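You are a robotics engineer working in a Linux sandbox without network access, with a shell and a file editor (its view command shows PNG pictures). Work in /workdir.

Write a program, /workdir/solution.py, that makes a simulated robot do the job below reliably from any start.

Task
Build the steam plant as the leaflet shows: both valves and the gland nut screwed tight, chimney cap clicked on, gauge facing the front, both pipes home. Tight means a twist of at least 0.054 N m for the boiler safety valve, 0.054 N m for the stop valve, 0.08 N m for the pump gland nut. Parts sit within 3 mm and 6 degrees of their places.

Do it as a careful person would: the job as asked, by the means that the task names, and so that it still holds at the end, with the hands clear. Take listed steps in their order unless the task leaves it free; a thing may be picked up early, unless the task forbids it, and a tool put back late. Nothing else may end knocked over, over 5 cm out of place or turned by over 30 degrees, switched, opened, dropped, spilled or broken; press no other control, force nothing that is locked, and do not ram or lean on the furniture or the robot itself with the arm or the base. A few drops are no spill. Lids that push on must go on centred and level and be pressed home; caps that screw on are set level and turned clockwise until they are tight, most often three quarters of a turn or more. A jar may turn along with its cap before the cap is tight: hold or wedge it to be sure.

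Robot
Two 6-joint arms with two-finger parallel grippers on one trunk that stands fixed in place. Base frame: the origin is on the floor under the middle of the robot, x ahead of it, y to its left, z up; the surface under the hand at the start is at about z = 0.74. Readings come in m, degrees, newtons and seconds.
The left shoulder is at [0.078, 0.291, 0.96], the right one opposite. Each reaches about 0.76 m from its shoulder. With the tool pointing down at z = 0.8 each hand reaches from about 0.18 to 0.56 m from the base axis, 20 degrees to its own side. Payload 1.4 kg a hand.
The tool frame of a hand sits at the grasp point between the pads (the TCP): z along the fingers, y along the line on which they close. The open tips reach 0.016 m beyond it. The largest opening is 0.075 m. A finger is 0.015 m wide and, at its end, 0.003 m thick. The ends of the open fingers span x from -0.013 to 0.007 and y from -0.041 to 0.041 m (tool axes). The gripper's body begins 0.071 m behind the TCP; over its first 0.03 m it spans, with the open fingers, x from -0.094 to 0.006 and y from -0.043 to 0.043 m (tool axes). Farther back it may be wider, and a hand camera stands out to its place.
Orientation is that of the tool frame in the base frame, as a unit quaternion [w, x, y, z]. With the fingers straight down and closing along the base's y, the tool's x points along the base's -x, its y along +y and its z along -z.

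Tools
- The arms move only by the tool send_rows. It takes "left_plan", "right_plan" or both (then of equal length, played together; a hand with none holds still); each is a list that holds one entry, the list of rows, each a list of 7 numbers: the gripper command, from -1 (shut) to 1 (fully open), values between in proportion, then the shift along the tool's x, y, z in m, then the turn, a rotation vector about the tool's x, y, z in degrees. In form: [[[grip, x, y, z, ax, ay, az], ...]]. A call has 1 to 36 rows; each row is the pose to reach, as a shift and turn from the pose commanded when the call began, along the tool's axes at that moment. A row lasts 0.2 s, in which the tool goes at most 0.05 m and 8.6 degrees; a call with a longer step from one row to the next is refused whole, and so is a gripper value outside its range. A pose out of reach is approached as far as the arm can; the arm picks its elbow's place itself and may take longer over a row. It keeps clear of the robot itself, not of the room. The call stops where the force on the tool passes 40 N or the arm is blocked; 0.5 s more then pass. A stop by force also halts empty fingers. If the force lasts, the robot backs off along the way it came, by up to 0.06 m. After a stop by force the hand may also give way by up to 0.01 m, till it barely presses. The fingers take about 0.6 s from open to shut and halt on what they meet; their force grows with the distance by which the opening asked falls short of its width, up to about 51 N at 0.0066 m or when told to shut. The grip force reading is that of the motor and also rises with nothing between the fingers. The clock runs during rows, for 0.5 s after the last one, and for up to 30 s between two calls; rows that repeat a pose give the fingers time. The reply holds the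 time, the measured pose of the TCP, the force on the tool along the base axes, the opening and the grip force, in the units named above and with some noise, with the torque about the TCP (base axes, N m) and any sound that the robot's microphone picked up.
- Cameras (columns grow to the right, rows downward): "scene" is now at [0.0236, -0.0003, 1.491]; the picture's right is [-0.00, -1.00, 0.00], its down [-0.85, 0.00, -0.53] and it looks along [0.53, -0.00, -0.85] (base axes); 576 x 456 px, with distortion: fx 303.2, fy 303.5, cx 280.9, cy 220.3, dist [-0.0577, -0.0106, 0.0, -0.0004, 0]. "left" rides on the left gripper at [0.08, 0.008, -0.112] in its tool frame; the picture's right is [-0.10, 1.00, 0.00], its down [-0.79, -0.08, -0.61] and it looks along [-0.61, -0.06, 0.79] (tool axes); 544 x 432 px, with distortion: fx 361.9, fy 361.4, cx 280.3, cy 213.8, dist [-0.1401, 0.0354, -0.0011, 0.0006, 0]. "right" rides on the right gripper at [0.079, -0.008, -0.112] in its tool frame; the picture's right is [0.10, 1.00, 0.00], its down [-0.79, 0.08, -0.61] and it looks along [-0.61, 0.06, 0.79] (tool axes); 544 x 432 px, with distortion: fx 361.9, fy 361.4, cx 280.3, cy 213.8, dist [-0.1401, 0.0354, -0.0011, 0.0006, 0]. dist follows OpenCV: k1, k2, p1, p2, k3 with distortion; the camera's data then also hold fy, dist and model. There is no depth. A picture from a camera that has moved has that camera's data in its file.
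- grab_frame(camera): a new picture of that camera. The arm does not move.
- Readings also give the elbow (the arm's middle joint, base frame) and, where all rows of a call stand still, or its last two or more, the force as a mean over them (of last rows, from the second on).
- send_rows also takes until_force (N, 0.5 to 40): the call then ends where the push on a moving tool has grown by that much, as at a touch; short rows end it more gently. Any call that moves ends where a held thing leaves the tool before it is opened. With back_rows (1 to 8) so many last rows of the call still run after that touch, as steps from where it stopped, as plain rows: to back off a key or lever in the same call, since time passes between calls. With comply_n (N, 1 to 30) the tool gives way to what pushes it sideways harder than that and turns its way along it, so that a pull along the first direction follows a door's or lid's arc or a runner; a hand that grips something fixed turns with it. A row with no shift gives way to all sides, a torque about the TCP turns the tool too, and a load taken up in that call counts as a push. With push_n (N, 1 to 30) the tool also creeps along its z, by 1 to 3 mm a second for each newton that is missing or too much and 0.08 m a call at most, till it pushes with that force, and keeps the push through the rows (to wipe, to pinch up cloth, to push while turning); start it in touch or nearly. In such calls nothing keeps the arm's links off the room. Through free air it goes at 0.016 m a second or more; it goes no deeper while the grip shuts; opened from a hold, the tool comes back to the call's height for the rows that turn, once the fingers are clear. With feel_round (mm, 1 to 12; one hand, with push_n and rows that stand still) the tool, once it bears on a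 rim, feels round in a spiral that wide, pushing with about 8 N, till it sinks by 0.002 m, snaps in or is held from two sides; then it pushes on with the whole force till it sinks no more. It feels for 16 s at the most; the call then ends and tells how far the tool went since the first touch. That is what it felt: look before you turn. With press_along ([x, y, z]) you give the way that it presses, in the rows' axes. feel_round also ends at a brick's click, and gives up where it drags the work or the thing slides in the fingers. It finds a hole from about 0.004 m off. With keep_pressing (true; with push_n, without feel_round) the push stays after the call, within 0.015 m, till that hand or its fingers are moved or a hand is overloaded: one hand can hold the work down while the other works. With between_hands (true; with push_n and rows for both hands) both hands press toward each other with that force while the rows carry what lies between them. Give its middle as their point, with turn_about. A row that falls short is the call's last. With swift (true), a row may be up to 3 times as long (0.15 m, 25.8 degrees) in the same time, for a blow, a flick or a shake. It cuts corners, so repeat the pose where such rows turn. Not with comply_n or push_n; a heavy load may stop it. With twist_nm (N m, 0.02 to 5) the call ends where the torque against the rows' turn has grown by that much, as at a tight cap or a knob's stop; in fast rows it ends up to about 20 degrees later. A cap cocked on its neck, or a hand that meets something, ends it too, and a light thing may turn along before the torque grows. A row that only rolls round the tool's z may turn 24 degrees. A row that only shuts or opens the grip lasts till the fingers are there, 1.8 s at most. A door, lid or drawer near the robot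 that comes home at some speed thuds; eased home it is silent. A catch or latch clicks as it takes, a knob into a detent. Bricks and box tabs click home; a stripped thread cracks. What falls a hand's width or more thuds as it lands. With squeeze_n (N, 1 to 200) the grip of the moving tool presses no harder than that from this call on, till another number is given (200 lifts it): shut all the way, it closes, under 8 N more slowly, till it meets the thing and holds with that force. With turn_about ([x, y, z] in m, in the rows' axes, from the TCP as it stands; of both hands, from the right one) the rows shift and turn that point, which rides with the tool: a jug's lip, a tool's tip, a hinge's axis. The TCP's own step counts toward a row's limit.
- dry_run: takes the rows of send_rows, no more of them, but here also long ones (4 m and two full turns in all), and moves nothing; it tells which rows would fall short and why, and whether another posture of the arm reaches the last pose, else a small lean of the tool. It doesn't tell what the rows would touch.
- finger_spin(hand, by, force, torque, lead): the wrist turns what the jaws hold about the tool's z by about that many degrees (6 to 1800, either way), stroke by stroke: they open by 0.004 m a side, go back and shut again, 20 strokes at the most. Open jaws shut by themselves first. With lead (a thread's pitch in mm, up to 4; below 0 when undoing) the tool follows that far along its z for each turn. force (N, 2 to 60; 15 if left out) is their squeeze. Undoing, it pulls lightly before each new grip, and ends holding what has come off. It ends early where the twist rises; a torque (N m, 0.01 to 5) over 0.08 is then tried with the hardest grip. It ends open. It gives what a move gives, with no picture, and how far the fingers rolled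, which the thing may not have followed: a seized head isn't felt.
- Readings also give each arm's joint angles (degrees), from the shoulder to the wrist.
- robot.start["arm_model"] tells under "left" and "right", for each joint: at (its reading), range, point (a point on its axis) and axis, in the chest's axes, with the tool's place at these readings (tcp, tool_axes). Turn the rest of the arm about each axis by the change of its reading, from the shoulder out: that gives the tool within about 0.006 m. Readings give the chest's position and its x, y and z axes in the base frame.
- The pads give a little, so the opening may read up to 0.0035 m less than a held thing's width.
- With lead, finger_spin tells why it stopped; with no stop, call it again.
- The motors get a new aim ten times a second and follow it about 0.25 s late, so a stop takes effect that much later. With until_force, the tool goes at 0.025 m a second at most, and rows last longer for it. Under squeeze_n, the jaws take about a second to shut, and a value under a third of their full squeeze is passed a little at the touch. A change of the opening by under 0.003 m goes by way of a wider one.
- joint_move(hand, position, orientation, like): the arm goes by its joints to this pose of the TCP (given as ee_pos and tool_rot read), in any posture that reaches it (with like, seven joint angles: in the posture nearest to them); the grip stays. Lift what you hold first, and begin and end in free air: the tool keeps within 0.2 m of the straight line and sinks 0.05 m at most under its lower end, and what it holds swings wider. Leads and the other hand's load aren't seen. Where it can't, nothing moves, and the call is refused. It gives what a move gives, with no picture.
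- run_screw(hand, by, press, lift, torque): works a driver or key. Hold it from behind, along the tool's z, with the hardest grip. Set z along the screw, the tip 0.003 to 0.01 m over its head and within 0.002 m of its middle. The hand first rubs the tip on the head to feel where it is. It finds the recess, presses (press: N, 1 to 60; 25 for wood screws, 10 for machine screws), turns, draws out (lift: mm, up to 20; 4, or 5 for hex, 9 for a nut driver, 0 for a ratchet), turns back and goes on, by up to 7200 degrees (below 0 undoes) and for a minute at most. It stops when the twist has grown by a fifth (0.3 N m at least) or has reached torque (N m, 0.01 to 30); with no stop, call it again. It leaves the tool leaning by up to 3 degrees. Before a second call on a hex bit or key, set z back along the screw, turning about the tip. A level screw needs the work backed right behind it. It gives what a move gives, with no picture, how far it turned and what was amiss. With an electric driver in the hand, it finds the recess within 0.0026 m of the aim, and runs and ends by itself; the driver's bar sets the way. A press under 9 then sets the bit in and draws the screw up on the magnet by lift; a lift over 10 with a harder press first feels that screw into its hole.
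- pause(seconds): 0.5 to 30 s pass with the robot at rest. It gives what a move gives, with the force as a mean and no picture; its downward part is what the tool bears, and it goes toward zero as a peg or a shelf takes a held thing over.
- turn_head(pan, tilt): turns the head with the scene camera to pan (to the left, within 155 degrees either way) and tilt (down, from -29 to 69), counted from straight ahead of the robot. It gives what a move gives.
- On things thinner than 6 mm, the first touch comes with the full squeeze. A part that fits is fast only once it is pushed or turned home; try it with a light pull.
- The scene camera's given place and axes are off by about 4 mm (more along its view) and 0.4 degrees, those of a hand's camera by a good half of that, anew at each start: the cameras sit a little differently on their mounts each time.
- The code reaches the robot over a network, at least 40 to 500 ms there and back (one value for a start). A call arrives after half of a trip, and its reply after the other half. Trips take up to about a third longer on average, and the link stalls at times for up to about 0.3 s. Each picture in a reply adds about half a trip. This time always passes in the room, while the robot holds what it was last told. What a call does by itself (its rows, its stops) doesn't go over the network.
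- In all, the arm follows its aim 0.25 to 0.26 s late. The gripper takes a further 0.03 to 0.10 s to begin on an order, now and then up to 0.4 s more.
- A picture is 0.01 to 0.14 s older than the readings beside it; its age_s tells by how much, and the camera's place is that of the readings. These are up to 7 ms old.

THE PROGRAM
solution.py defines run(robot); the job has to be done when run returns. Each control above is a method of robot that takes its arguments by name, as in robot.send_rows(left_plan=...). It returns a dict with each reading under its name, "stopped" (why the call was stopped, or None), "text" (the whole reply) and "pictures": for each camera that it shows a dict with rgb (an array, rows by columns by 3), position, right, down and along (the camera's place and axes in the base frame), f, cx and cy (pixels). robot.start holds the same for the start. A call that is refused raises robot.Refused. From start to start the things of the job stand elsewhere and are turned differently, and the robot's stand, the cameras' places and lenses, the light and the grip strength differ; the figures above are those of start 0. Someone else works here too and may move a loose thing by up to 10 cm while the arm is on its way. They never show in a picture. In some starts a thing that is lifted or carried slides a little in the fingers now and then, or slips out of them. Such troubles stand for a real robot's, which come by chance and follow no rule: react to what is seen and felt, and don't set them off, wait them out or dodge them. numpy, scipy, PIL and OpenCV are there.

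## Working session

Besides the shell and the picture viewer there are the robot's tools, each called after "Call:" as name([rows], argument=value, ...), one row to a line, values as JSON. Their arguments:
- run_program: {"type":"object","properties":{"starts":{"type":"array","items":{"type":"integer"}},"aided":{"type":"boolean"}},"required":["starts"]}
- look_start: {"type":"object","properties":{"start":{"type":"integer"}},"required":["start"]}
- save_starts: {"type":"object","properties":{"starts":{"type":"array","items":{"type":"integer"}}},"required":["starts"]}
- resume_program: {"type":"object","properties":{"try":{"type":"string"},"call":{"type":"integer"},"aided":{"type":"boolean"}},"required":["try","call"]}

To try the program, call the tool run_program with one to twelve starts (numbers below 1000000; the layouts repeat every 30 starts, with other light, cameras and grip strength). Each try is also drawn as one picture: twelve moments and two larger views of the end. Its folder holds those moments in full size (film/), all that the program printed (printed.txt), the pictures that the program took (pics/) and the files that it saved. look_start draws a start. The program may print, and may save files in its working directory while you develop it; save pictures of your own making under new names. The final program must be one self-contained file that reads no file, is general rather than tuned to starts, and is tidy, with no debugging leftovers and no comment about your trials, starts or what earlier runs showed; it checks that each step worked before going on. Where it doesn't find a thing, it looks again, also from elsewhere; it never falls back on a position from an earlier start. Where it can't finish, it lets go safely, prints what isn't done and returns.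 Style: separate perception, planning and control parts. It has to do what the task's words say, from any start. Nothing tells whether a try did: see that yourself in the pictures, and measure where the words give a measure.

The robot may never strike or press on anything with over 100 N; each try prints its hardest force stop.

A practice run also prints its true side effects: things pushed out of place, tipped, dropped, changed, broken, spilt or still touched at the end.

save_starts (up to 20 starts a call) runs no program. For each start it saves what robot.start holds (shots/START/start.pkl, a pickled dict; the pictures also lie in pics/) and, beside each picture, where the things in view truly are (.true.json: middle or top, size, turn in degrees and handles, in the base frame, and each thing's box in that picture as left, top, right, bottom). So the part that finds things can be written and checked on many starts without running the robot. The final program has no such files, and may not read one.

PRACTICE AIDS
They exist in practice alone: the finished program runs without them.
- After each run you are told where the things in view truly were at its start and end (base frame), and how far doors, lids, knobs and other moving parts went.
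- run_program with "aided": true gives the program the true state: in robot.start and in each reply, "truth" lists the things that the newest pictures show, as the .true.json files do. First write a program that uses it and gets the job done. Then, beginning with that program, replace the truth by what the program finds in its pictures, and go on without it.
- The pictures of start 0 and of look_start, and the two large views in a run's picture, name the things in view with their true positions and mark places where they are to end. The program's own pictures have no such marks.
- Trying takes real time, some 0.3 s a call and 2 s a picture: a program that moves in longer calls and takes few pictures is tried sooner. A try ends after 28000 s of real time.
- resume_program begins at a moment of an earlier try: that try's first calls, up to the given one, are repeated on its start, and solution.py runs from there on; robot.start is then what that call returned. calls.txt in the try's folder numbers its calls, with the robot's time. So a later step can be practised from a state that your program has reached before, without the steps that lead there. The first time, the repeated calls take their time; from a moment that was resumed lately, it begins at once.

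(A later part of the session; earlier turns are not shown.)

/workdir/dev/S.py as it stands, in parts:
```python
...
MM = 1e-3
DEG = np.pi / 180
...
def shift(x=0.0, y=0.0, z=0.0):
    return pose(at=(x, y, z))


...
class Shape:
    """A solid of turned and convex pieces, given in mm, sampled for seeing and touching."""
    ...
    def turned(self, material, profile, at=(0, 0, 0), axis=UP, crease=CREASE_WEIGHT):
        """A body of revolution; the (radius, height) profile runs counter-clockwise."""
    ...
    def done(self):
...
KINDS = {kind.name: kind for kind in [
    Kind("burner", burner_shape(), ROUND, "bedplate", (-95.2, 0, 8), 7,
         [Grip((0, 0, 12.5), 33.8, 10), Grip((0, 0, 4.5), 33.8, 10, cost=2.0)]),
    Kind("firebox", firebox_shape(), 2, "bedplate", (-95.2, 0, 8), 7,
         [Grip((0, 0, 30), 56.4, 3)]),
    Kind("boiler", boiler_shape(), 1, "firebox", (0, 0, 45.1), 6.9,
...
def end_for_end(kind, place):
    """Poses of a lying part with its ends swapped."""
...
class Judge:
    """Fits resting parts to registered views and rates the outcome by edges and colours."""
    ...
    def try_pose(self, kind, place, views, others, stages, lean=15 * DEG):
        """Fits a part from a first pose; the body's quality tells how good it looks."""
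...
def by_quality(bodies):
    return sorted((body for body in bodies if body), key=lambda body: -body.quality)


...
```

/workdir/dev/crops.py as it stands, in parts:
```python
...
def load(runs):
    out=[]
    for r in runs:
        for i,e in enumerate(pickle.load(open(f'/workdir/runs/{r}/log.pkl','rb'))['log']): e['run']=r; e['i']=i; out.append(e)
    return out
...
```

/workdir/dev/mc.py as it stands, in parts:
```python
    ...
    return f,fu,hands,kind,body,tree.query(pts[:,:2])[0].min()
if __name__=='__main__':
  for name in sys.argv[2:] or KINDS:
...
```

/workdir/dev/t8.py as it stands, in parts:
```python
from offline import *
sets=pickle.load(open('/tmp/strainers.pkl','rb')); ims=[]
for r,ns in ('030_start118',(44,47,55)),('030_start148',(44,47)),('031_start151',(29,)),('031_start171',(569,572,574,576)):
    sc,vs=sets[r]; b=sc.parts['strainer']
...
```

View /tmp/v.jpg

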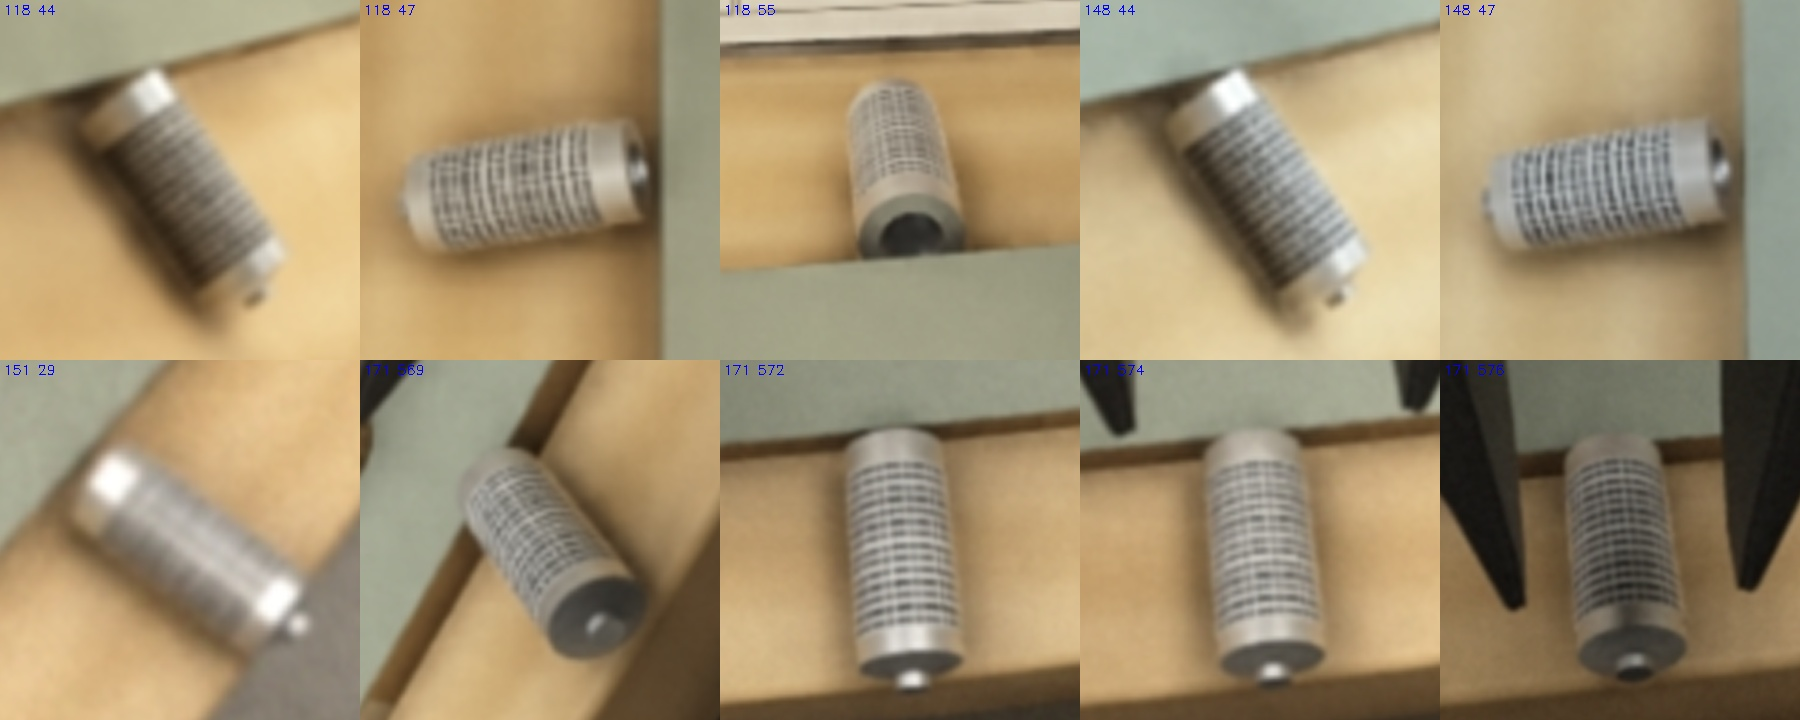

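```bash
cd /workdir && cat > dev/t9.py <<'E'
from offline import *
import dataclasses
sets=pickle.load(open('/tmp/strainers.pkl','rb'))
for n in (774,776,782): del sets['031_start151'][1][n]
def shape(radius=9,foot=6.1,head=34.5,shoulder=40,knob=2.8,top=44.3,bore=5,dark=False,crease=.6):
    s=Shape(contrast=0.55).turned(STEEL,[(bore,0),(radius,0),(radius,foot)],crease=crease)
    s.turned(BLACK if dark else STEEL,[(0,12),(bore,12),(bore,0)],crease=0) if dark!='disc' else s.turned(BLACK,[(0,.2),(bore,.2)],crease=0)
    s.turned(MESH,[(radius,foot),(radius,head)],crease=0)
    return s.turned(STEEL,[(radius,head),(radius,shoulder),(knob,shoulder),(knob,top),(0,top)],crease=crease).done()
J={r:Judge(sc,list(vs.values())) for r,(sc,vs) in sets.items()}
ST=[(5,2.5),(1.5,1,.7)]
def both(sh,r,views):
    sc,vs=sets[r]; K=dataclasses.replace(KINDS['strainer'],shape=sh); b=sc.parts['strainer']; f=lambda ps: by_quality(J[r].try_pose(K,p,views,[sc.board],ST,3*DEG) for p in ps)[0]
    return f(end_for_end(K,b.local)),f([b.local@shift(z=d*MM) for d in (0,4,-4)])
def report(sh,tag):
    print(tag)
    for r,(sc,vs) in sets.items():
        g,w=both(sh,r,list(vs.values())); print(' ',r,f'all {g.quality:.2f}/{w.quality:.2f} expl {g.explained:.0f}/{w.explained:.0f} single',np.array([np.subtract(*[x.quality for x in both(sh,r,[v])]) for v in vs.values()]))
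if __name__=='__main__':
  report(KINDS['strainer'].shape,'old'); report(shape(),'flat'); report(shape(dark='disc'),'flat+disc')
  start={r:both(shape(),r,list(vs.values()))[0].local for r,(sc,vs) in sets.items()}
  def score(**P):
    K=dataclasses.replace(KINDS['strainer'],shape=shape(**P)); return np.mean([J[r].try_pose(K,start[r],list(vs.values()),[sc.board],[(1.5,1,.7)],3*DEG).quality for r,(sc,vs) in sets.items()])
  P=dict(radius=9,foot=6.1,head=34.5,shoulder=40,knob=2.8,top=44.3,bore=5)
  for rnd in range(2):
    for k in P:
        xs=P[k]+np.array([-1,-.5,-.25,0,.25,.5,1]); ss=np.array([score(**{**P,k:x}) for x in xs]); P[k]=xs[ss.argmax()]; print(k,P[k],(ss*100).round(1))
E
dev/py t9.py
```

```text
old
  032_start208 all 0.72/0.66 expl 254/202 single [ 0.06  0.06 -0.02  0.05  0.1   0.08  0.06]
  030_start118 all 0.84/0.80 expl 194/171 single [0.06 0.02 0.04 0.06 0.05]
  030_start148 all 0.82/0.80 expl 155/135 single [0.08 0.05 0.01 0.03]
  031_start151 all 0.93/0.93 expl 102/99 single [ 0.01  0.03 -0.03]
  031_start171 all 0.93/0.87 expl 213/194 single [0.09 0.06 0.02 0.04]
flat
  032_start208 all 0.69/0.64 expl 226/197 single [0.06 0.04 0.02 0.03 0.05 0.15 0.04]
  030_start118 all 0.83/0.81 expl 187/170 single [0.04 0.02 0.04 0.07 0.05]
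  030_start148 all 0.84/0.78 expl 152/137 single [0.06 0.04 0.06 0.07]
  031_start151 all 0.96/0.93 expl 106/97 single [-0.01  0.02 -0.01]
  031_start171 all 0.94/0.91 expl 215/200 single [0.07 0.04 0.02 0.01]
flat+disc
  032_start208 all 0.76/0.64 expl 223/197 single [0.15 0.12 0.01 0.09 0.15 0.25 0.16]
  030_start118 all 0.88/0.79 expl 191/170 single [ 0.14 -0.03  0.03  0.13  0.15]
  030_start148 all 0.87/0.78 expl 152/132 single [0.15 0.04 0.05 0.13]
  031_start151 all 0.96/0.93 expl 106/97 single [ 0.    0.03 -0.  ]
  031_start171 all 0.94/0.92 expl 216/200 single [0.06 0.01 0.01 0.02]
radius 9.0 [64.7 72.  78.2 84.7 82.3 78.8 64.5]
foot 6.6 [83.  83.9 84.8 84.7 85.5 85.5 85.3]
head 35.5 [85.8 84.9 84.9 85.5 85.4 85.8 85.9]
shoulder 40.25 [82.3 84.2 86.  85.9 86.1 85.3 83.4]
knob 1.7999999999999998 [86.1 85.9 85.9 86.1 85.6 84.4 83.7]
top 43.8 [86.1 86.2 86.  86.1 85.8 85.6 85. ]
bore 5.0 [85.3 85.4 85.5 86.2 86.1 86.1 85.2]
radius 9.0 [66.5 75.1 80.2 86.2 84.  77.7 64. ]
foot 6.6 [84.4 84.9 85.5 86.2 85.8 85.9 85.6]
head 35.5 [85.7 85.7 85.8 86.2 85.9 85.8 85.4]
shoulder 40.25 [84.5 85.9 86.2 86.2 85.2 84.1 82.7]
knob 1.2999999999999998 [85.5 86.2 85.9 86.2 86.  86.  85.3]
top 43.55 [86.3 86.2 86.4 86.2 86.  85.7 86. ]
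bore 5.0 [85.4 85.9 85.9 86.4 86.2 86.2 85.3]
```

```bash
cd /workdir; ls; wc -l src/*.py; cat dev/t9.py; grep -n "def strainer_shape" -A22 src/12_parts.py
```

```text
dev
pics
runs
shots
solution.py
src
start0
   121 src/00_geometry.py
   193 src/10_shape.py
   198 src/12_parts.py
    33 src/14_hand_shape.py
   149 src/16_kinds.py
   291 src/20_fit.py
    76 src/24_colour.py
   281 src/26_scene.py
   315 src/28_search.py
   157 src/30_arm.py
   198 src/32_space.py
   274 src/34_route.py
    66 src/36_sight.py
   273 src/40_hand.py
   358 src/42_pilot.py
   379 src/44_skills.py
   162 src/50_job.py
  3524 total
from offline import *
import dataclasses
sets=pickle.load(open('/tmp/strainers.pkl','rb'))
for n in (774,776,782): del sets['031_start151'][1][n]
def shape(radius=9,foot=6.1,head=34.5,shoulder=40,knob=2.8,top=44.3,bore=5,dark=False,crease=.6):
    s=Shape(contrast=0.55).turned(STEEL,[(bore,0),(radius,0),(radius,foot)],crease=crease)
    s.turned(BLACK if dark else STEEL,[(0,12),(bore,12),(bore,0)],crease=0) if dark!='disc' else s.turned(BLACK,[(0,.2),(bore,.2)],crease=0)
    s.turned(MESH,[(radius,foot),(radius,head)],crease=0)
    return s.turned(STEEL,[(radius,head),(radius,shoulder),(knob,shoulder),(knob,top),(0,top)],crease=crease).done()
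J={r:Judge(sc,list(vs.values())) for r,(sc,vs) in sets.items()}
ST=[(5,2.5),(1.5,1,.7)]
def both(sh,r,views):
    sc,vs=sets[r]; K=dataclasses.replace(KINDS['strainer'],shape=sh); b=sc.parts['strainer']; f=lambda ps: by_quality(J[r].try_pose(K,p,views,[sc.board],ST,3*DEG) for p in ps)[0]
    return f(end_for_end(K,b.local)),f([b.local@shift(z=d*MM) for d in (0,4,-4)])
def report(sh,tag):
    print(tag)
    for r,(sc,vs) in sets.items():
        g,w=both(sh,r,list(vs.values())); print(' ',r,f'all {g.quality:.2f}/{w.quality:.2f} expl {g.explained:.0f}/{w.explained:.0f} single',np.array([np.subtract(*[x.quality for x in both(sh,r,[v])]) for v in vs.values()]))
if __name__=='__main__':
  report(KINDS['strainer'].shape,'old'); report(shape(),'flat'); report(shape(dark='disc'),'flat+disc')
  start={r:both(shape(),r,list(vs.values()))[0].local for r,(sc,vs) in sets.items()}
  def score(**P):
    K=dataclasses.replace(KINDS['strainer'],shape=shape(**P)); return np.mean([J[r].try_pose(K,start[r],list(vs.values()),[sc.board],[(1.5,1,.7)],3*DEG).quality for r,(sc,vs) in sets.items()])
  P=dict(radius=9,foot=6.1,head=34.5,shoulder=40,knob=2.8,top=44.3,bore=5)
  for rnd in range(2):
    for k in P:
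        xs=P[k]+np.array([-1,-.5,-.25,0,.25,.5,1]); ss=np.array([score(**{**P,k:x}) for x in xs]); P[k]=xs[ss.argmax()]; print(k,P[k],(ss*100).round(1))
157:def strainer_shape(radius=9, foot=6.1, head=33.9, shoulder=39.8, knob=3, neck=42.5, top=44.5):
158-    shape = Shape(contrast=0.55).turned(STEEL, [(5, 6), (5, 0), (radius, 0), (radius, foot)], crease=0.6)
159-    shape.turned(MESH, [(radius, foot), (radius, head)], crease=0)
160-    return shape.turned(STEEL, [(radius, head), (radius, shoulder), (knob, neck), (knob, top),
161-                                (0, top)], crease=0.6).done()
162-
163-
164-def nut_shape(radius=11.7, bore=6.4, top=15.8):
165-    return Shape().tube(BRASS, radius, bore, 0, top).done()
166-
167-
168-def lid_shape(plug=21.5, seat=7.3, radius=25.2, rim=8.5, knob=6.9, neck=15.6, top=26.6):
169-    return Shape().turned(BRASS, [(0, 0), (plug, 0), (plug, seat), (radius, seat), (radius, rim),
170-                                  (knob, neck), (knob, top - 1.5), (knob - 1.5, top),
171-                                  (0, top)]).done()
172-
173-
174-def ram_shape(rod=4.8, neck=67, waist=6.9, knob=11.1, knob_low=70.3, knob_high=81, brow=7.6, brow_z=84.3,
175-              top=86.7):
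176-    shape = Shape().turned(STEEL, [(0, 0), (rod, 0), (rod, neck)])
177-    return shape.turned(BLACK, [(0, neck), (waist, neck), (knob, knob_low), (knob, knob_high),
178-                                (brow, brow_z), (0, top)], crease=0).done()
179-
```

```bash
cd /workdir; cat src/34_route.py
```

```text
# =============================================================================
# Planning: grasps, and routes from grasp to grasp
# =============================================================================

WIDEST = 75 * MM
JAW_PLAY = 6 * MM
SHALLOWEST = 13
BACK_OFF = 30 * MM
HOVER = 14 * MM
SPINS, PITCHES = np.arange(0, 360, 15), np.arange(-180, 180, 10)
ROOM_COST = (np.inf, 3.0, 1.2, 0.4, 0.1, 0.0)
TRANSFER_COST, BARRED_COST, BRUSH_COST = 3.0, 5.0, 6.0
FIRST_STROKE, STEADY_ELBOW = 45 * DEG, 22 * DEG


def open_for(width, play=JAW_PLAY):
    return np.minimum(width + 2 * play, WIDEST)


def levelled(place):
    """A round part's pose, spun about its axis till its y is level."""
    return place @ turn(UP, heading(place[2, :2]))


class Grasps:
    """The tool's poses on a part. Those of one family hold it alike, as it is round."""

    def __init__(self, kind):
        poses, rows, families = [], [], {}
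        skin = thinned(kind.shape.skin, 3 * MM)
        for grip in kind.grips:
            frame = pose(basis(grip.axis), np.array(grip.at) * MM)
            depths = np.linspace(grip.depth, SHALLOWEST, 3 if grip.depth < 9 else 2)
            for spin, pitch, depth in itertools.product(grip.spins or SPINS, PITCHES, depths):
                tool = frame @ pose(tool_rotation(spin * DEG, pitch * DEG)) @ shift(-grip.front * MM, 0, -depth * MM)
                if self.fits(carry(inverse(tool), skin), grip.width * MM):
                    key = (id(grip), pitch, depth, spin * (kind.symmetry != ROUND))
                    poses.append(tool)
                    rows.append((grip.width * MM, grip.cost + 0.2 * (depth - grip.depth),
                                 families.setdefault(key, len(families))))
        self.poses, (self.width, self.cost, self.family) = np.array(poses), np.array(rows).T

    def add_held(self, kind, tool, width):
        """Adds the grasp in which a hand now holds the part, as a family of its own."""
        spins = SPINS * DEG if kind.symmetry == ROUND else [0]
        self.poses = np.vstack([self.poses, [turn(UP, spin) @ tool for spin in spins]])
        self.width, self.cost, self.family = (
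            np.r_[column, np.full(len(spins), value)] for column, value in (
                (self.width, width), (self.cost, 3.0), (self.family, self.family.max() + 1)))

    @staticmethod
    def fits(points, width):
        """Whether the jaws close on the part and nothing else of it is in the gripper's way."""
        x, y, z = points[:, 0] / MM, abs(points[:, 1]) / MM, points[:, 2] / MM
        back = np.interp(z, (-55, -13, 16), (-63, -31, -9))
        outer = open_for(width) / 2 / MM + np.interp(z, (-55, -13, 16), (26, 9, 5))
        finger = (z < 17.5) & (x > back) & (x < 9) & (y > width / 2 / MM + 1.2) & (y < outer)
        return not (finger | (z < -58) & (x < 12)).any()


@dataclass
class Station:
    """A pose where a part may be picked or put; it is entered from lift above."""
    place: np.ndarray
    lift: float = LIFT
    entry: float = 0.0
    cost: float = 0.0
    final: bool = False
    stroke: float = 0.0
    play: float = JAW_PLAY
    prices: np.ndarray = None
    checked: bool = False


@dataclass
class Leg:
    """One transfer: a hand, the tool's poses on the part at either end, and where the part goes."""
    hand: object
    pick: np.ndarray
    put: np.ndarray
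    width: float
    origin: Station
    station: Station
    cost: float


def posture_cost(model, angles, tools):
    leeway = model.leeway(angles) / DEG
    cost = (2 * (1 - leeway / 16).clip(0) ** 2 + (angles[..., 4] / (55 * DEG)) ** 2
            + 0.5 * (angles[..., 5] / (100 * DEG)) ** 2)
    return np.where((leeway > 3) & (stand_gap(model, tools) > STAND_GAP), cost, np.inf)


def crowding(space, model, tools, cloud):
    """What it costs that the gripper comes near things or the floor, and the wrist near tall things."""
    margin, height = space.measure(tools, cloud)
    gap = space.forearm_gap(model, model.solve(tools, exact=False))
    return (np.take(ROOM_COST, np.searchsorted(MARGINS, margin))
            + np.select([height > 0.8 * MM, height > -0.5 * MM], [0, BRUSH_COST], np.inf)
            + np.where(gap > 2 * MM, np.interp(gap / MM, (5, 10, 15, 25), (BRUSH_COST, 2, 0.7, 0)), np.inf))


class Router:
    """Finds the cheapest chain of transfers that takes a part to its seat."""

    def __init__(self, scene, hands, kind, barred=()):
        self.scene, self.hands, self.kind, self.barred = scene, hands, kind, barred
        self.grasps = Grasps(kind)

    def seats(self, scene):
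        kind, shy = self.kind, self.kind.shy * MM
        return [Station(scene.seat_of(kind) @ shift(z=shy) @ twin, kind.rim - shy + HOVER, kind.entry * MM,
                        final=True, stroke=FIRST_STROKE * (kind.thread > 0), play=kind.play * MM)
                for twin in kind.twins]

    def stopovers(self, body, space):
        """Where the part could be put down to be gripped anew: free spots of the board, or its holder."""
        kind, scene = self.kind, self.scene
        rests = resting_poses(kind)
        stations, attitudes = [], turned_poses(kind, rests[0], 30 * DEG) * kind.stands
        if (body.world[2, 2] < 0.7 or body.parent and not kind.stands) and len(rests) > 1:
            lying = [rest for rest in rests if abs(rest[2, 2]) < 0.7] or rests[1:]
            nearest = max(lying, key=lambda rest: rest[2, :3] @ body.world[2, :3])
            attitudes += turned_poses(kind, nearest, 30 * DEG)
        if kind.name in HOLDERS_ON_BOARD and not kind.stands:
            depth = (CUP if kind.name == "ram" else HOLDER).high[2] - 3 * MM
            headings = np.arange(0, 360, 180 if kind.symmetry == 2 else 15 if kind.symmetry else 360)
            stations += [Station(scene.in_holder(kind.name) @ turn(UP, angle * DEG), depth + HOVER,
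                                 depth, cost=1.5) for angle in headings]
        if kind.stands and 0.9 < body.world[2, 2] < 0.99:
            axis = body.world[:3, 2]
            leaning = align(axis, unit(axis + 0.5 * UP)) @ body.world[:3, :3]
            leaning = pose(leaning, -UP * (kind.shape.hull @ leaning[2]).min())
            attitudes += [turn(UP, yaw) @ leaning for yaw in np.arange(0, 360, 30) * DEG]
        for spot, cost in self.free_spots(space):
            stations += [Station(shift(*spot) @ attitude, cost=cost + 2 * (attitude[2, 2] < 0.999))
                         for attitude in attitudes]
        return stations

    def free_spots(self, space):
        reach = np.ptp(self.kind.shape.hull, axis=0)[:2 if self.kind.stands else 3].max() / 2
        grid = np.array(list(itertools.product(np.arange(-34, 35), np.arange(-14, 15), [0.9]))) * 0.01
        spots = carry(self.scene.board.world, grid)
        spots = spots[(self.scene.inset(spots, self.scene.board) > reach + 8 * MM)
                      & (self.scene.inset(spots, self.scene.bedplate) < -reach - 8 * MM)]
        things = np.vstack([carry(body.world, body.shape.skin[::4]) for body in space.things])
        free = cKDTree(things[:, :2]).query(spots[:, :2])[0] - reach
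        chosen = []
        while free.max() > 12 * MM and len(chosen) < 14:
            best = np.argmax(free.clip(max=0.045) - 0.1 * spots[:, 0] * (free > 12 * MM) + (free > 12 * MM))
            chosen.append((spots[best], 30 * max(0.04 - free[best], 0)))
            free[np.linalg.norm(spots - spots[best], axis=1) < 0.07] = 0
        return chosen

    def price(self, station):
        """The cost of each grasp at a station for each hand, as far as the arm's reach decides."""
        tools = station.place @ self.grasps.poses
        lean = np.arccos(-tools[:, 2, 2].clip(-1, 1))
        station.prices = np.full((len(self.hands), len(tools)), np.inf)
        for hand, prices in zip(self.hands, station.prices):
            index = np.flatnonzero((lean < 92 * DEG) & (tools[:, 2, 3] + 0.2 * tools[:, 2, 0] > 0.6))
            prices[index] = self.grasps.cost[index] / 2 + station.cost / 2 + (
                (lean[index] / (50 * DEG)) ** 2 * (1 if station.entry else 0.3))
            for moved in self.sweep(station, tools):
                index = index[np.isfinite(prices[index])]
                angles = hand.model.solve(moved[index], exact=False)
                prices[index] += posture_cost(hand.model, angles, moved[index]) / 3
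                if station.stroke:
                    prices[index] += (1 - hand.model.elbow_leeway(angles) / STEADY_ELBOW).clip(0) ** 2
        for hand, tool in self.barred:
            alike = ((tools[:, :3, :3] * tool[:3, :3]).sum((1, 2)) > 2.8) & (
                np.linalg.norm(tools[:, :3, 3] - tool[:3, 3], axis=1) < 25 * MM)
            station.prices[self.hands.index(hand), alike] += BARRED_COST

    @staticmethod
    def sweep(station, tools):
        poses = [tools, tools @ shift(z=-BACK_OFF), shift(z=station.lift) @ tools]
        if station.stroke:
            poses.append(turn(UP, -station.stroke, station.place[:3, 3]) @ tools)
        return poses

    def check(self, station, space):
        """Adds to a station's prices what the things around it cost."""
        tools = station.place @ self.grasps.poses
        for (hand, prices), width in itertools.product(zip(self.hands, station.prices),
                                                       np.unique(self.grasps.width)):
            cloud = gripper_cloud(hand.model, open_for(width, station.play))
            worst = np.zeros(len(tools))
            for moved in self.sweep(station, tools)[::-1]:
                index = np.flatnonzero(np.isfinite(prices + worst) & (self.grasps.width == width))
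                worst[index] = np.maximum(worst[index], crowding(space, hand.model, moved[index], cloud))
            prices += worst
        station.checked = True

    def cheapest(self, stations, direct=True):
        """The cheapest chain from the first station to a seat, as (hand, family, station) steps."""
        order = np.argsort(self.grasps.family, kind="stable")
        starts = np.flatnonzero(np.diff(self.grasps.family[order], prepend=-1))
        prices = np.array([np.minimum.reduceat(station.prices[:, order], starts, axis=1).ravel()
                           for station in stations])
        value = np.array([0 if station.final else np.inf for station in stations])
        for _ in range(4):
            onward = prices[1:] + value[1:, None] + TRANSFER_COST
            value = np.minimum(value, (prices + onward.min(0)).min(1))
        options = onward if direct else np.where(value[1:, None] > 0, onward, np.inf)
        cost, chain, here = (prices[0] + options.min(0)).min(), [], 0
        while np.isfinite(cost) and not stations[here].final and len(chain) < 4:
            choice = np.argmin(prices[here] + options.min(0))
            here, options = 1 + options[:, choice].argmin(), onward
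            chain.append((*divmod(choice, len(starts)), stations[here]))
        return cost, chain

    def origin(self, body, space):
        """The station that a route starts from; a held part has only the grasp that it is in."""
        holder = next((hand for hand in self.hands if hand.load is body), None)
        if holder:
            self.grasps.add_held(self.kind, inverse(body.local), holder.load_width)
            held = np.outer([hand is holder for hand in self.hands], self.grasps.family == self.grasps.family[-1])
            return Station(body.world, prices=np.where(held, 0, np.inf))
        if self.kind.symmetry == ROUND:
            body.local = levelled(body.local)
        for play in [self.kind.play * MM] if self.scene.near_seat(body) else [JAW_PLAY, 0.6 * JAW_PLAY]:
            station = Station(body.world, self.scene.lift_for(body), cost=2.0 * (play < JAW_PLAY), play=play)
            self.price(station)
            self.check(station, space)
            if station.prices.min() < BRUSH_COST:
                break
        return station

    def leg(self, origin, hand, family, station, cost=0.0):
        pick, put = (np.argmin(end.prices[hand] + np.where(self.grasps.family == family, 0, np.inf))
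                     for end in (origin, station))
        return Leg(self.hands[hand], self.grasps.poses[pick], self.grasps.poses[put],
                   self.grasps.width[pick], origin, station, cost)

    def first_leg(self, body, future=None):
        """The first transfer of the cheapest route, or None if there is no route.

        With a future scene, the route leads to a stopover now and to the seat only then."""
        space = Space(self.scene, [body])
        stations = [self.origin(body, space)] + self.seats(future or self.scene)
        if future:
            space = Space(self.scene, [body], future.seated)
        for station in stations[1:]:
            self.price(station)
            self.check(station, Space(future, [future.parts[body.name]]) if future else space)
        cost, chain = self.cheapest(stations, not future)
        if cost > 2.4 * TRANSFER_COST and not self.scene.is_captive(body):
            for station in self.stopovers(body, space):
                self.price(station)
                stations.append(station)
            cost, chain = self.cheapest(stations, not future)
            while any(not station.checked for _, _, station in chain):
                for _, _, station in chain:
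                    if not station.checked:
                        self.check(station, space)
                cost, chain = self.cheapest(stations, not future)
        return self.leg(stations[0], *chain[0], cost) if chain else None

    def way_down(self, body):
        """The transfer that lays a held part on the board just as it is held, or None."""
        space, rot = Space(self.scene, [body]), body.world[:3, :3]
        origin, centred = self.origin(body, space), pose(rot, -rot @ body.shape.middle)
        stations = [Station(self.scene.set_down(body.shape, shift(*spot) @ turn(UP, yaw) @ centred), cost=cost)
                    for spot, cost in self.free_spots(space) for yaw in np.arange(0, 360, 45) * DEG]
        for station in stations:
            self.price(station)
            station.prices += origin.prices
        while stations and np.isfinite((best := min(stations, key=lambda s: s.prices.min())).prices.min()):
            if best.checked:
                return self.leg(origin, best.prices.min(1).argmin(), self.grasps.family[-1], best)
            self.check(best, space)
        return None
```

```bash
cd /workdir; cat src/44_skills.py
```

```text
# =============================================================================
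# Control: picking, placing and fastening
# =============================================================================

STIR_ROWS, STIR_RADIUS, STIR_SWING, STIR_FORCE = 20, 1.5 * MM, 3.5 * DEG, 2.5
SLIDE_FORCE, SLIDE_STEP, LONG_ENTRY = 1.2, 8 * MM, 15 * MM
STROKE_TURNS = np.arange(96, -97, -8) * DEG
SCREW_GAP, GAP_DOUBT, THREAD_LEAD = 0.8 * MM, 0.6 * MM, MM / (2 * np.pi)
SAFE_SLIP, OVERTURN = 5 * MM, 500 * DEG
RUNNING_SQUEEZE, TIGHT_SQUEEZE, IDLE_TWIST = 14, 28, 0.05


def stirred(poses, point, radius, swing):
    """The poses with a circling and a swinging about the upright through a point laid over them."""
    rows = np.arange(len(poses))
    fade = np.minimum(rows[::-1] / 3, 1)
    circle = radius * fade * np.exp(2j * np.pi * rows / 9)
    yaws = swing * fade * np.sin(np.pi * rows / 2)
    return np.array([shift(step.real, step.imag) @ turn(UP, yaw, carry(tool, point)) @ tool
                     for step, yaw, tool in zip(circle, yaws, poses)])


class Transfer:
    """Carries out one leg of a part's route."""

    def __init__(self, watcher, kind, leg):
        self.watcher, self.pilot, self.scene = watcher, watcher.pilot, watcher.scene
        self.kind, self.leg, self.hand, self.station = kind, leg, leg.hand, leg.station
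        self.body = self.scene.parts[kind.name]
        self.entry = self.station.entry
        self.rim = kind.rim if self.station.final else self.entry
        self.thread, self.shy = np.array([kind.thread, kind.shy]) * MM * self.station.final
        self.observer, self.is_at, self.is_in, self.has_touched = None, None, False, False
        self.attempted = self.body.world @ leg.pick

    def run(self):
        captive = self.scene.is_captive(self.body)
        if captive:
            self.resume()
        else:
            if not self.hand.load:
                self.pick()
            self.bring()
        self.has_touched = self.station.final
        self.insert() if self.entry else self.press(1.0)
        self.is_in = True
        if self.thread:
            self.screw(captive)
        if self.shy:
            self.hand.move(self.goal(self.shy))
            self.hand.settle(self.goal(self.shy), MM, self.foot)
        if self.station.final:
            self.scene.fastened.add(self.kind.name)
        self.release()
        if self.station.final:
            self.confirm()

    def abandon(self, lost):
        """Takes the hand out after a mishap: up with its load, or else open and back."""
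        hand = self.hand
        if hand.load and not (lost or self.is_in):
            rise = self.rim + HOVER - self.offset[2]
            if rise > 3 * MM and np.hypot(*self.offset[:2]) < 30 * MM:
                hand.head_for(shift(z=rise) @ hand.pose)
        elif hand.load or self.is_at:
            self.release()

    # Where things are

    def respin(self, place, like):
        return spun_like(place, like) if self.kind.symmetry == ROUND else place

    @property
    def target(self):
        place = self.station.place
        return self.scene.seat_like(self.kind, place) if self.station.final else place

    def goal(self, height=0.0):
        """The tool's pose that holds the part at a height over its station."""
        return shift(z=height) @ self.target @ inverse(self.body.local)

    def swung(self, angle, height):
        """The tool's pose in the planned grasp, swung about the part's axis."""
        return shift(z=height) @ self.target @ turn(UP, angle) @ self.leg.put

    @property
    def foot(self):
        return self.body.local[:3, 3]

    @property
    def offset(self):
        """How high the part is over its station, and how far aside where it enters."""
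        miss = (self.body.world - self.target)[:3]
        return miss[:, 3] + max(self.entry - miss[2, 3], 0) * miss[:, 2] * [1, 1, 0]

    def is_sunk(self):
        depth, aside = self.entry - self.offset[2], np.hypot(*self.offset[:2])
        return ((4 * MM if self.entry > LONG_ENTRY else 2.2 * MM) < depth < self.entry + 3 * MM
                and aside < np.interp(depth, (7 * MM, 14 * MM), (4.5 * MM, 8 * MM)))

    def is_tighter(self, tool, planned, opening):
        """Whether the hand has markedly less room in a pose than in the one that was planned."""
        model, space = self.hand.model, Space(self.scene, [self.body])
        now, before = crowding(space, model, np.array([tool, planned]), gripper_cloud(model, opening))
        return now > before + 1.5 and differ(tool, planned, 2 * MM, 2 * DEG)

    def measure(self, slack, earlier=()):
        """Finds out how the part lies in the jaws; deep in a well, only where the hand is."""
        self.hand.check_hold()
        if self.station.final and self.kind.well and self.offset[2] < self.kind.well * MM / 2:
            return [self.watcher.look(self.hand)]
        base = self.scene.base_of(self.kind) if self.station.final else None
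        views = self.watcher.measure(self.hand, self.observer, base, slack if self.observer else slack / 2, earlier)
        self.body.local = self.respin(self.body.local, inverse(self.leg.put))
        if self.body.quality < 0.35 and not self.is_sunk():
            raise Unseen(f"the {self.body.name} is not seen in the hand")
        if not self.is_in and differ(self.leg.put, inverse(self.body.local), 6 * MM, 10 * DEG):
            self.attempted = None
            raise Trouble(f"the {self.body.name} has shifted in the jaws")
        return views

    # The steps

    def take_hold(self, grip, planned):
        """Closes the jaws on the part, which was planned to be at a pose, looking at it on the way."""
        hand, body = self.hand, self.body
        opening = open_for(self.leg.width, self.leg.origin.play)

        def grasp(back=0.0):
            return self.respin(body.local, planned) @ grip @ shift(z=-back)

        def sight(is_near):
            self.watcher.sight(hand, body, is_near)
            if differ(planned @ grip, grasp(), 9 * MM, 8 * DEG) or self.is_tighter(grasp(), planned @ grip, opening):
                self.attempted = None
                raise Trouble(f"the {body.name} lies otherwise than planned")

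        start = stand_off(self.pilot.space(), hand, grasp(BACK_OFF), gripper_cloud(hand.model, opening))
        self.pilot.make_room(hand, np.array([start, grasp(), shift(z=self.leg.origin.lift) @ grasp()]))
        self.pilot.go(hand, hand.model.solve(start), opening)
        sight(False)
        self.is_at = self.leg.origin
        hand.move(grasp(BACK_OFF), 0.7)
        sight(True)
        del self.watcher.sights[body.name]
        hand.move(grasp(BACK_OFF - 10 * MM))
        hand.settle(grasp(BACK_OFF - 10 * MM), 2.5 * MM)
        hand.move(grasp(7 * MM))
        hand.move(grasp())
        hand.settle(grasp(), 1.2 * MM)
        held = inverse(hand.pose) @ body.local
        hand.grip(0)
        if not hand.holds(self.leg.width):
            raise Lost(f"the jaws missed the {body.name}")
        body.local, body.parent = self.respin(held, inverse(self.leg.put)), hand.frame
        hand.load, hand.load_width, hand.lead_samples = body, self.leg.width, 0

    def pick(self):
        """Takes the part and lifts it: out of a holder or seat along its own axis."""
        way = self.body.local[:3, 2] if self.leg.origin.lift > LIFT and self.body.local[2, 2] > 0.85 else UP
        self.take_hold(self.leg.pick, self.body.local)
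        self.scene.fastened.discard(self.kind.name)
        lifted = shift(*(way * self.leg.origin.lift)) @ self.hand.pose
        self.hand.head_for(lifted)
        if (lifted - self.hand.pose)[2, 3] > 5 * MM:
            self.hand.head_for(lifted)

    def resume(self):
        """Takes hold of a part that has caught on its seat, to go on fastening it."""
        self.attempted = self.station.place @ self.leg.put
        self.take_hold(self.leg.put, self.target)
        self.is_at, self.is_in = self.station, True
        self.post_observer()
        self.measure(2)

    def post(self, observer, eyes=()):
        """Brings a hand to where it sees the part go in; with eyes, from another side than theirs."""
        hand, hover = self.hand, self.goal(self.rim + HOVER)
        tools = [hover, self.goal(), self.goal() @ shift(z=-0.09), self.goal(0.06) @ shift(z=-BACK_OFF)]
        if self.thread:
            tools += [self.swung(angle, 0) for angle in self.stroke_range()[::3]]
        path = hand.model.solve(np.array(tools))
        marks = carry(shift(z=self.rim + 3 * MM) @ self.target, thinned(self.kind.shape.skin, 8 * MM))
        hiding = self.scene.bodies([self.body]) + arm_bodies(hand.model, path[0], hand.opening)
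        if eyes:
            return self.pilot.post(observer, marks, hiding, eyes=eyes)
        return self.pilot.post(observer, marks, hiding, path, eyes=[carry(hover, hand.model.mount[:3, 3])],
                               along=hover[:3, 1])

    def post_observer(self):
        """Has the other hand watch, or else keep out of the way."""
        other = self.pilot.rig.other(self.hand)
        self.observer = other if self.post(other) else None
        if not self.observer:
            self.pilot.park(other)

    def check_base(self, views):
        """Looks closer at the part that this one goes onto, if the pictures do not bear it out."""
        base = self.scene.base_of(self.kind)
        outlines = [Outline(view, base, self.scene.bodies()) for view in views]
        if base in self.scene.seated and sum(map(len, outlines)) > 40 and edge_support(outlines) < LEAST_SIGHT:
            if not self.watcher.confirm(KINDS[base.name], views):
                self.attempted = None
                raise Trouble(f"the {base.name} has left its seat")
            self.post_observer()
            self.measure(1)

    def triangulate(self, views):
        """Measures with the observer's picture from a second side, if the hand's own does not show the foot."""
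        foot, observer = self.body.world[:3, 3], self.observer
        if observer and len(views) > 1 and not views[0].contains(views[0].project(foot)):
            if self.post(observer, [views[1].world[:3, 3]]):
                second = self.watcher.look(observer)
                self.post_observer()
                self.measure(1, [second] * second.is_placed)

    def bring(self):
        """Carries the part to above its station, with the other hand watching."""
        self.attempted = self.station.place @ self.leg.put
        self.body.local = self.respin(self.body.local, inverse(self.leg.put))
        self.post_observer()
        self.hand.check_hold()
        if self.pilot.go(self.hand, self.hand.model.solve(self.goal(self.rim + HOVER))) or not self.observer:
            self.post_observer()
        self.is_at = self.station
        views = self.measure(2)
        if self.station.final:
            self.check_base(views)
        if self.entry:
            self.triangulate(views)
        if self.is_tighter(self.goal(), self.swung(0, 0), open_for(self.leg.width, self.station.play)):
            self.attempted = None
            raise Trouble(f"the {self.body.name} is held otherwise than planned")

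    def touch_down(self):
        hand, entry = self.hand, self.entry
        if self.offset[2] < entry + 2 * MM:
            hand.head_for(shift(z=entry + 6 * MM - self.offset[2]) @ hand.pose)
        if self.offset[2] > self.rim + 9 * MM > entry + 9 * MM:
            hand.move(self.goal(self.rim + 3 * MM))
        hand.move(self.goal(entry + 7 * MM))
        hand.move(self.goal(entry + 3 * MM))
        hand.settle(self.goal(entry + 2.5 * MM), 1.5 * MM, self.foot, tries=2)
        hand.bear(np.array([self.goal(entry - 1.5 * MM)] * 3), np.ones(3), self.foot)

    def stir(self, centre):
        """Rubs the part about on the rim of its station, so that it may find its way in."""
        poses = [shift(*centre) @ self.goal(min(self.offset[2], self.entry))] * STIR_ROWS
        self.hand.bear(stirred(poses, self.foot, STIR_RADIUS, STIR_SWING),
                       np.minimum(np.arange(STIR_ROWS) / 8, 1) * STIR_FORCE, self.foot, 0.5 * (self.entry > LONG_ENTRY))

    def slide(self):
        """Lowers the part through a long bore, a step at a time. Returns whether it followed."""
        while self.offset[2] > LONG_ENTRY:
            top = self.offset[2]
            poses = [self.goal(height) for height in np.linspace(top - 2 * MM, top - SLIDE_STEP, 5)]
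            self.hand.bear(stirred(poses, self.foot, MM, 0), np.full(5, SLIDE_FORCE / 2), self.foot, 1.0)
            if self.offset[2] > top - 0.4 * SLIDE_STEP:
                return False
        return True

    def press(self, force):
        """Slides the part down, presses it onto its station and eases off."""
        gentle, clicks = min(force, SLIDE_FORCE), self.pilot.rig.clicks
        heights = np.linspace(self.offset[2], self.shy, int(abs(self.offset[2] - self.shy) / (3 * MM)) + 3)
        poses = np.array([self.goal(height) for height in np.r_[heights, np.full(7, self.shy)]])
        forces = np.r_[np.full(len(heights), gentle), np.linspace(gentle, force, 5), force, force]
        with contextlib.suppress(Blocked):
            self.hand.bear(stirred(poses, self.foot, MM, 1.5 * DEG) if self.entry else poses, forces, self.foot,
                           0.4 * (self.entry > LONG_ENTRY))
            if force > gentle:
                self.hand.bear(poses[-2:], [force / 2, gentle], self.foot)
        if self.kind.clicks and self.station.final and self.pilot.rig.clicks > clicks:
            self.scene.fastened.add(self.kind.name)

    def insert(self):
        """Works the part down into its station: till it clicks, is home, or rests on its thread."""
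        kind, seating = self.kind, self.station.final and not self.shy
        force, centre, allowed = kind.press if seating else SLIDE_FORCE, np.zeros(3), 1.3 * MM
        for attempt in range(9):
            if not self.is_sunk():
                if attempt % 3 == 0 or np.hypot(*self.offset[:2]) > 4.5 * MM:
                    self.touch_down()
                    centre = np.zeros(3)
                self.stir(centre)
            pressing = self.is_sunk() and not self.thread and self.slide()
            if pressing:
                self.press(force)
                if seating and kind.clicks and (self.scene.is_fast(kind) or force > 2 * kind.press):
                    return
                force += 0.4 * kind.press * (seating and kind.clicks)
            self.measure(0.4 if self.is_sunk() else 1)
            is_down = self.offset[2] < self.thread + self.shy + allowed and np.hypot(*self.offset[:2]) < 2.5 * MM
            if is_down and not (seating and kind.clicks):
                return
            allowed = min(allowed + 0.4 * MM * pressing, SEAT_SHIFT)
            centre = np.clip(centre - 0.7 * self.offset * [1, 1, 0], -4 * MM, 4 * MM)
        raise Trouble(f"the {self.body.name} does not go in")

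    def stroke_range(self):
        """The turns about the part's axis, highest first, through which the hand can swing freely."""
        model, middle = self.hand.model, len(STROKE_TURNS) // 2
        tools = np.array([self.swung(angle, 0) for angle in STROKE_TURNS])
        room = self.pilot.space().room(tools, gripper_cloud(model, open_for(self.leg.width)))
        angles = model.solve(tools)
        free = (model.leeway(angles) > 4 * DEG) & (model.elbow_leeway(angles) > 0.7 * STEADY_ELBOW) & (room > 2 * MM)
        free |= (STROKE_TURNS <= 0) & (STROKE_TURNS > -self.station.stroke)
        runs = np.cumsum(~free)
        return STROKE_TURNS[free & (runs == runs[middle])]

    def regrip(self, swing, start, gap, squeeze, look):
        """Opens the jaws, swings them back to the start of a stroke and shuts them on the part again."""
        hand = self.hand
        hand.relax()
        hand.grip(open_for(self.leg.width))
        angles = np.linspace(swing, start, int(abs(start - swing) / ROW_TURN) + 2)
        tools = np.array([self.swung(angle, gap) for angle in angles])
        hand.follow(hand.solve(tools), 1.0)
        if look:
            self.watcher.look(hand)
        if hand.settle(tools[-1], 1.2 * MM, tries=5) > 4 * MM:
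            raise Trouble(f"the jaws do not get back to the {self.body.name}")
        hand.grip(0, squeeze)
        self.body.local = self.respin(inverse(hand.pose) @ shift(z=gap) @ self.target, inverse(self.leg.put))

    def stroke(self, length, gap, force):
        """Turns the part clockwise and follows it down its thread, by gap at the most."""
        axis = self.body.world[:3, 3]
        poses = [shift(z=-min(angle * THREAD_LEAD, gap)) @ turn(UP, -angle, axis) @ self.hand.pose
                 for angle in np.linspace(0, length, int(length / ROW_TURN) + 2)[1:]]
        self.hand.bear(np.array(poses), np.full(len(poses), force), self.foot)

    def screw(self, resumed):
        """Runs the part down in long strokes, then turns on in short ones till the jaws slip on it."""
        turns, short = self.stroke_range(), 2 * SAFE_SLIP / self.leg.width
        start, swing, needed = 0.0, None, IDLE_TWIST + 1.3 * self.kind.twist
        self.hand.grip(0, RUNNING_SQUEEZE)
        for attempt in range(3):
            gap, doubt = (min(self.offset[2], self.thread), GAP_DOUBT) if resumed else (self.thread, 0)
            twists = [0, 0, 0]
            while gap + doubt > -OVERTURN * THREAD_LEAD and np.median(twists[-3:]) < needed:
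                length = np.clip((gap - doubt) / THREAD_LEAD, short, turns[0] - turns[-1])
                squeeze = RUNNING_SQUEEZE if length > short else TIGHT_SQUEEZE + 8 * attempt
                if swing is not None:
                    last, start = start, np.clip(length / 2, turns[-1] + length, turns[0])
                    self.regrip(swing, start, max(gap, 0), squeeze, abs(start - last) > 10 * DEG)
                length = min(length, start - turns[-1])
                self.stroke(length, max(gap, 0), 1.5 * (swing is None))
                twists.append(self.hand.twist * (squeeze > RUNNING_SQUEEZE))
                gap, swing = gap - length * THREAD_LEAD, start - length
            self.hand.relax()
            self.measure(2)
            if self.offset[2] < SCREW_GAP and (np.median(twists[-3:]) > needed or attempt == 2):
                return
            resumed = True
        raise Trouble(f"the {self.body.name} does not screw down")

    def release(self):
        """Lets go and draws back: along the fingers, but straight up out of a well."""
        hand, body, play = self.hand, self.body, self.is_at.play if self.is_at else JAW_PLAY
        with contextlib.suppress(Trouble):
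            hand.relax()
        self.scene.detach(body)
        if self.is_in and self.station.final and self.kind.is_fastener:
            body.local = shift(z=np.clip(self.offset[2], 0, self.thread)) @ self.target
        hand.load, opening = None, open_for(self.leg.width, play)
        hand.grip(opening)
        if hand.opening < opening - 0.8 * MM:
            hand.grip(hand.opening - MM)
        back, up = hand.pose @ shift(z=-BACK_OFF), shift(z=BACK_OFF) @ hand.pose
        hand.head_for(up if play < JAW_PLAY or hand.reaches(up) > hand.reaches(back) else back)
        self.is_at = None
        hand.head_for(stand_off(Space(self.scene, [body]), hand, hand.pose, gripper_cloud(hand.model, opening)), 0.7)

    def confirm(self):
        watcher, kind = self.watcher, self.kind
        if not watcher.confirm(kind, [watcher.look(eye) for eye in (self.hand, self.observer) if eye]):
            raise (Trouble if self.body.quality > LEAST_SIGHT else Lost)(f"the {kind.name} is not on its seat")
```

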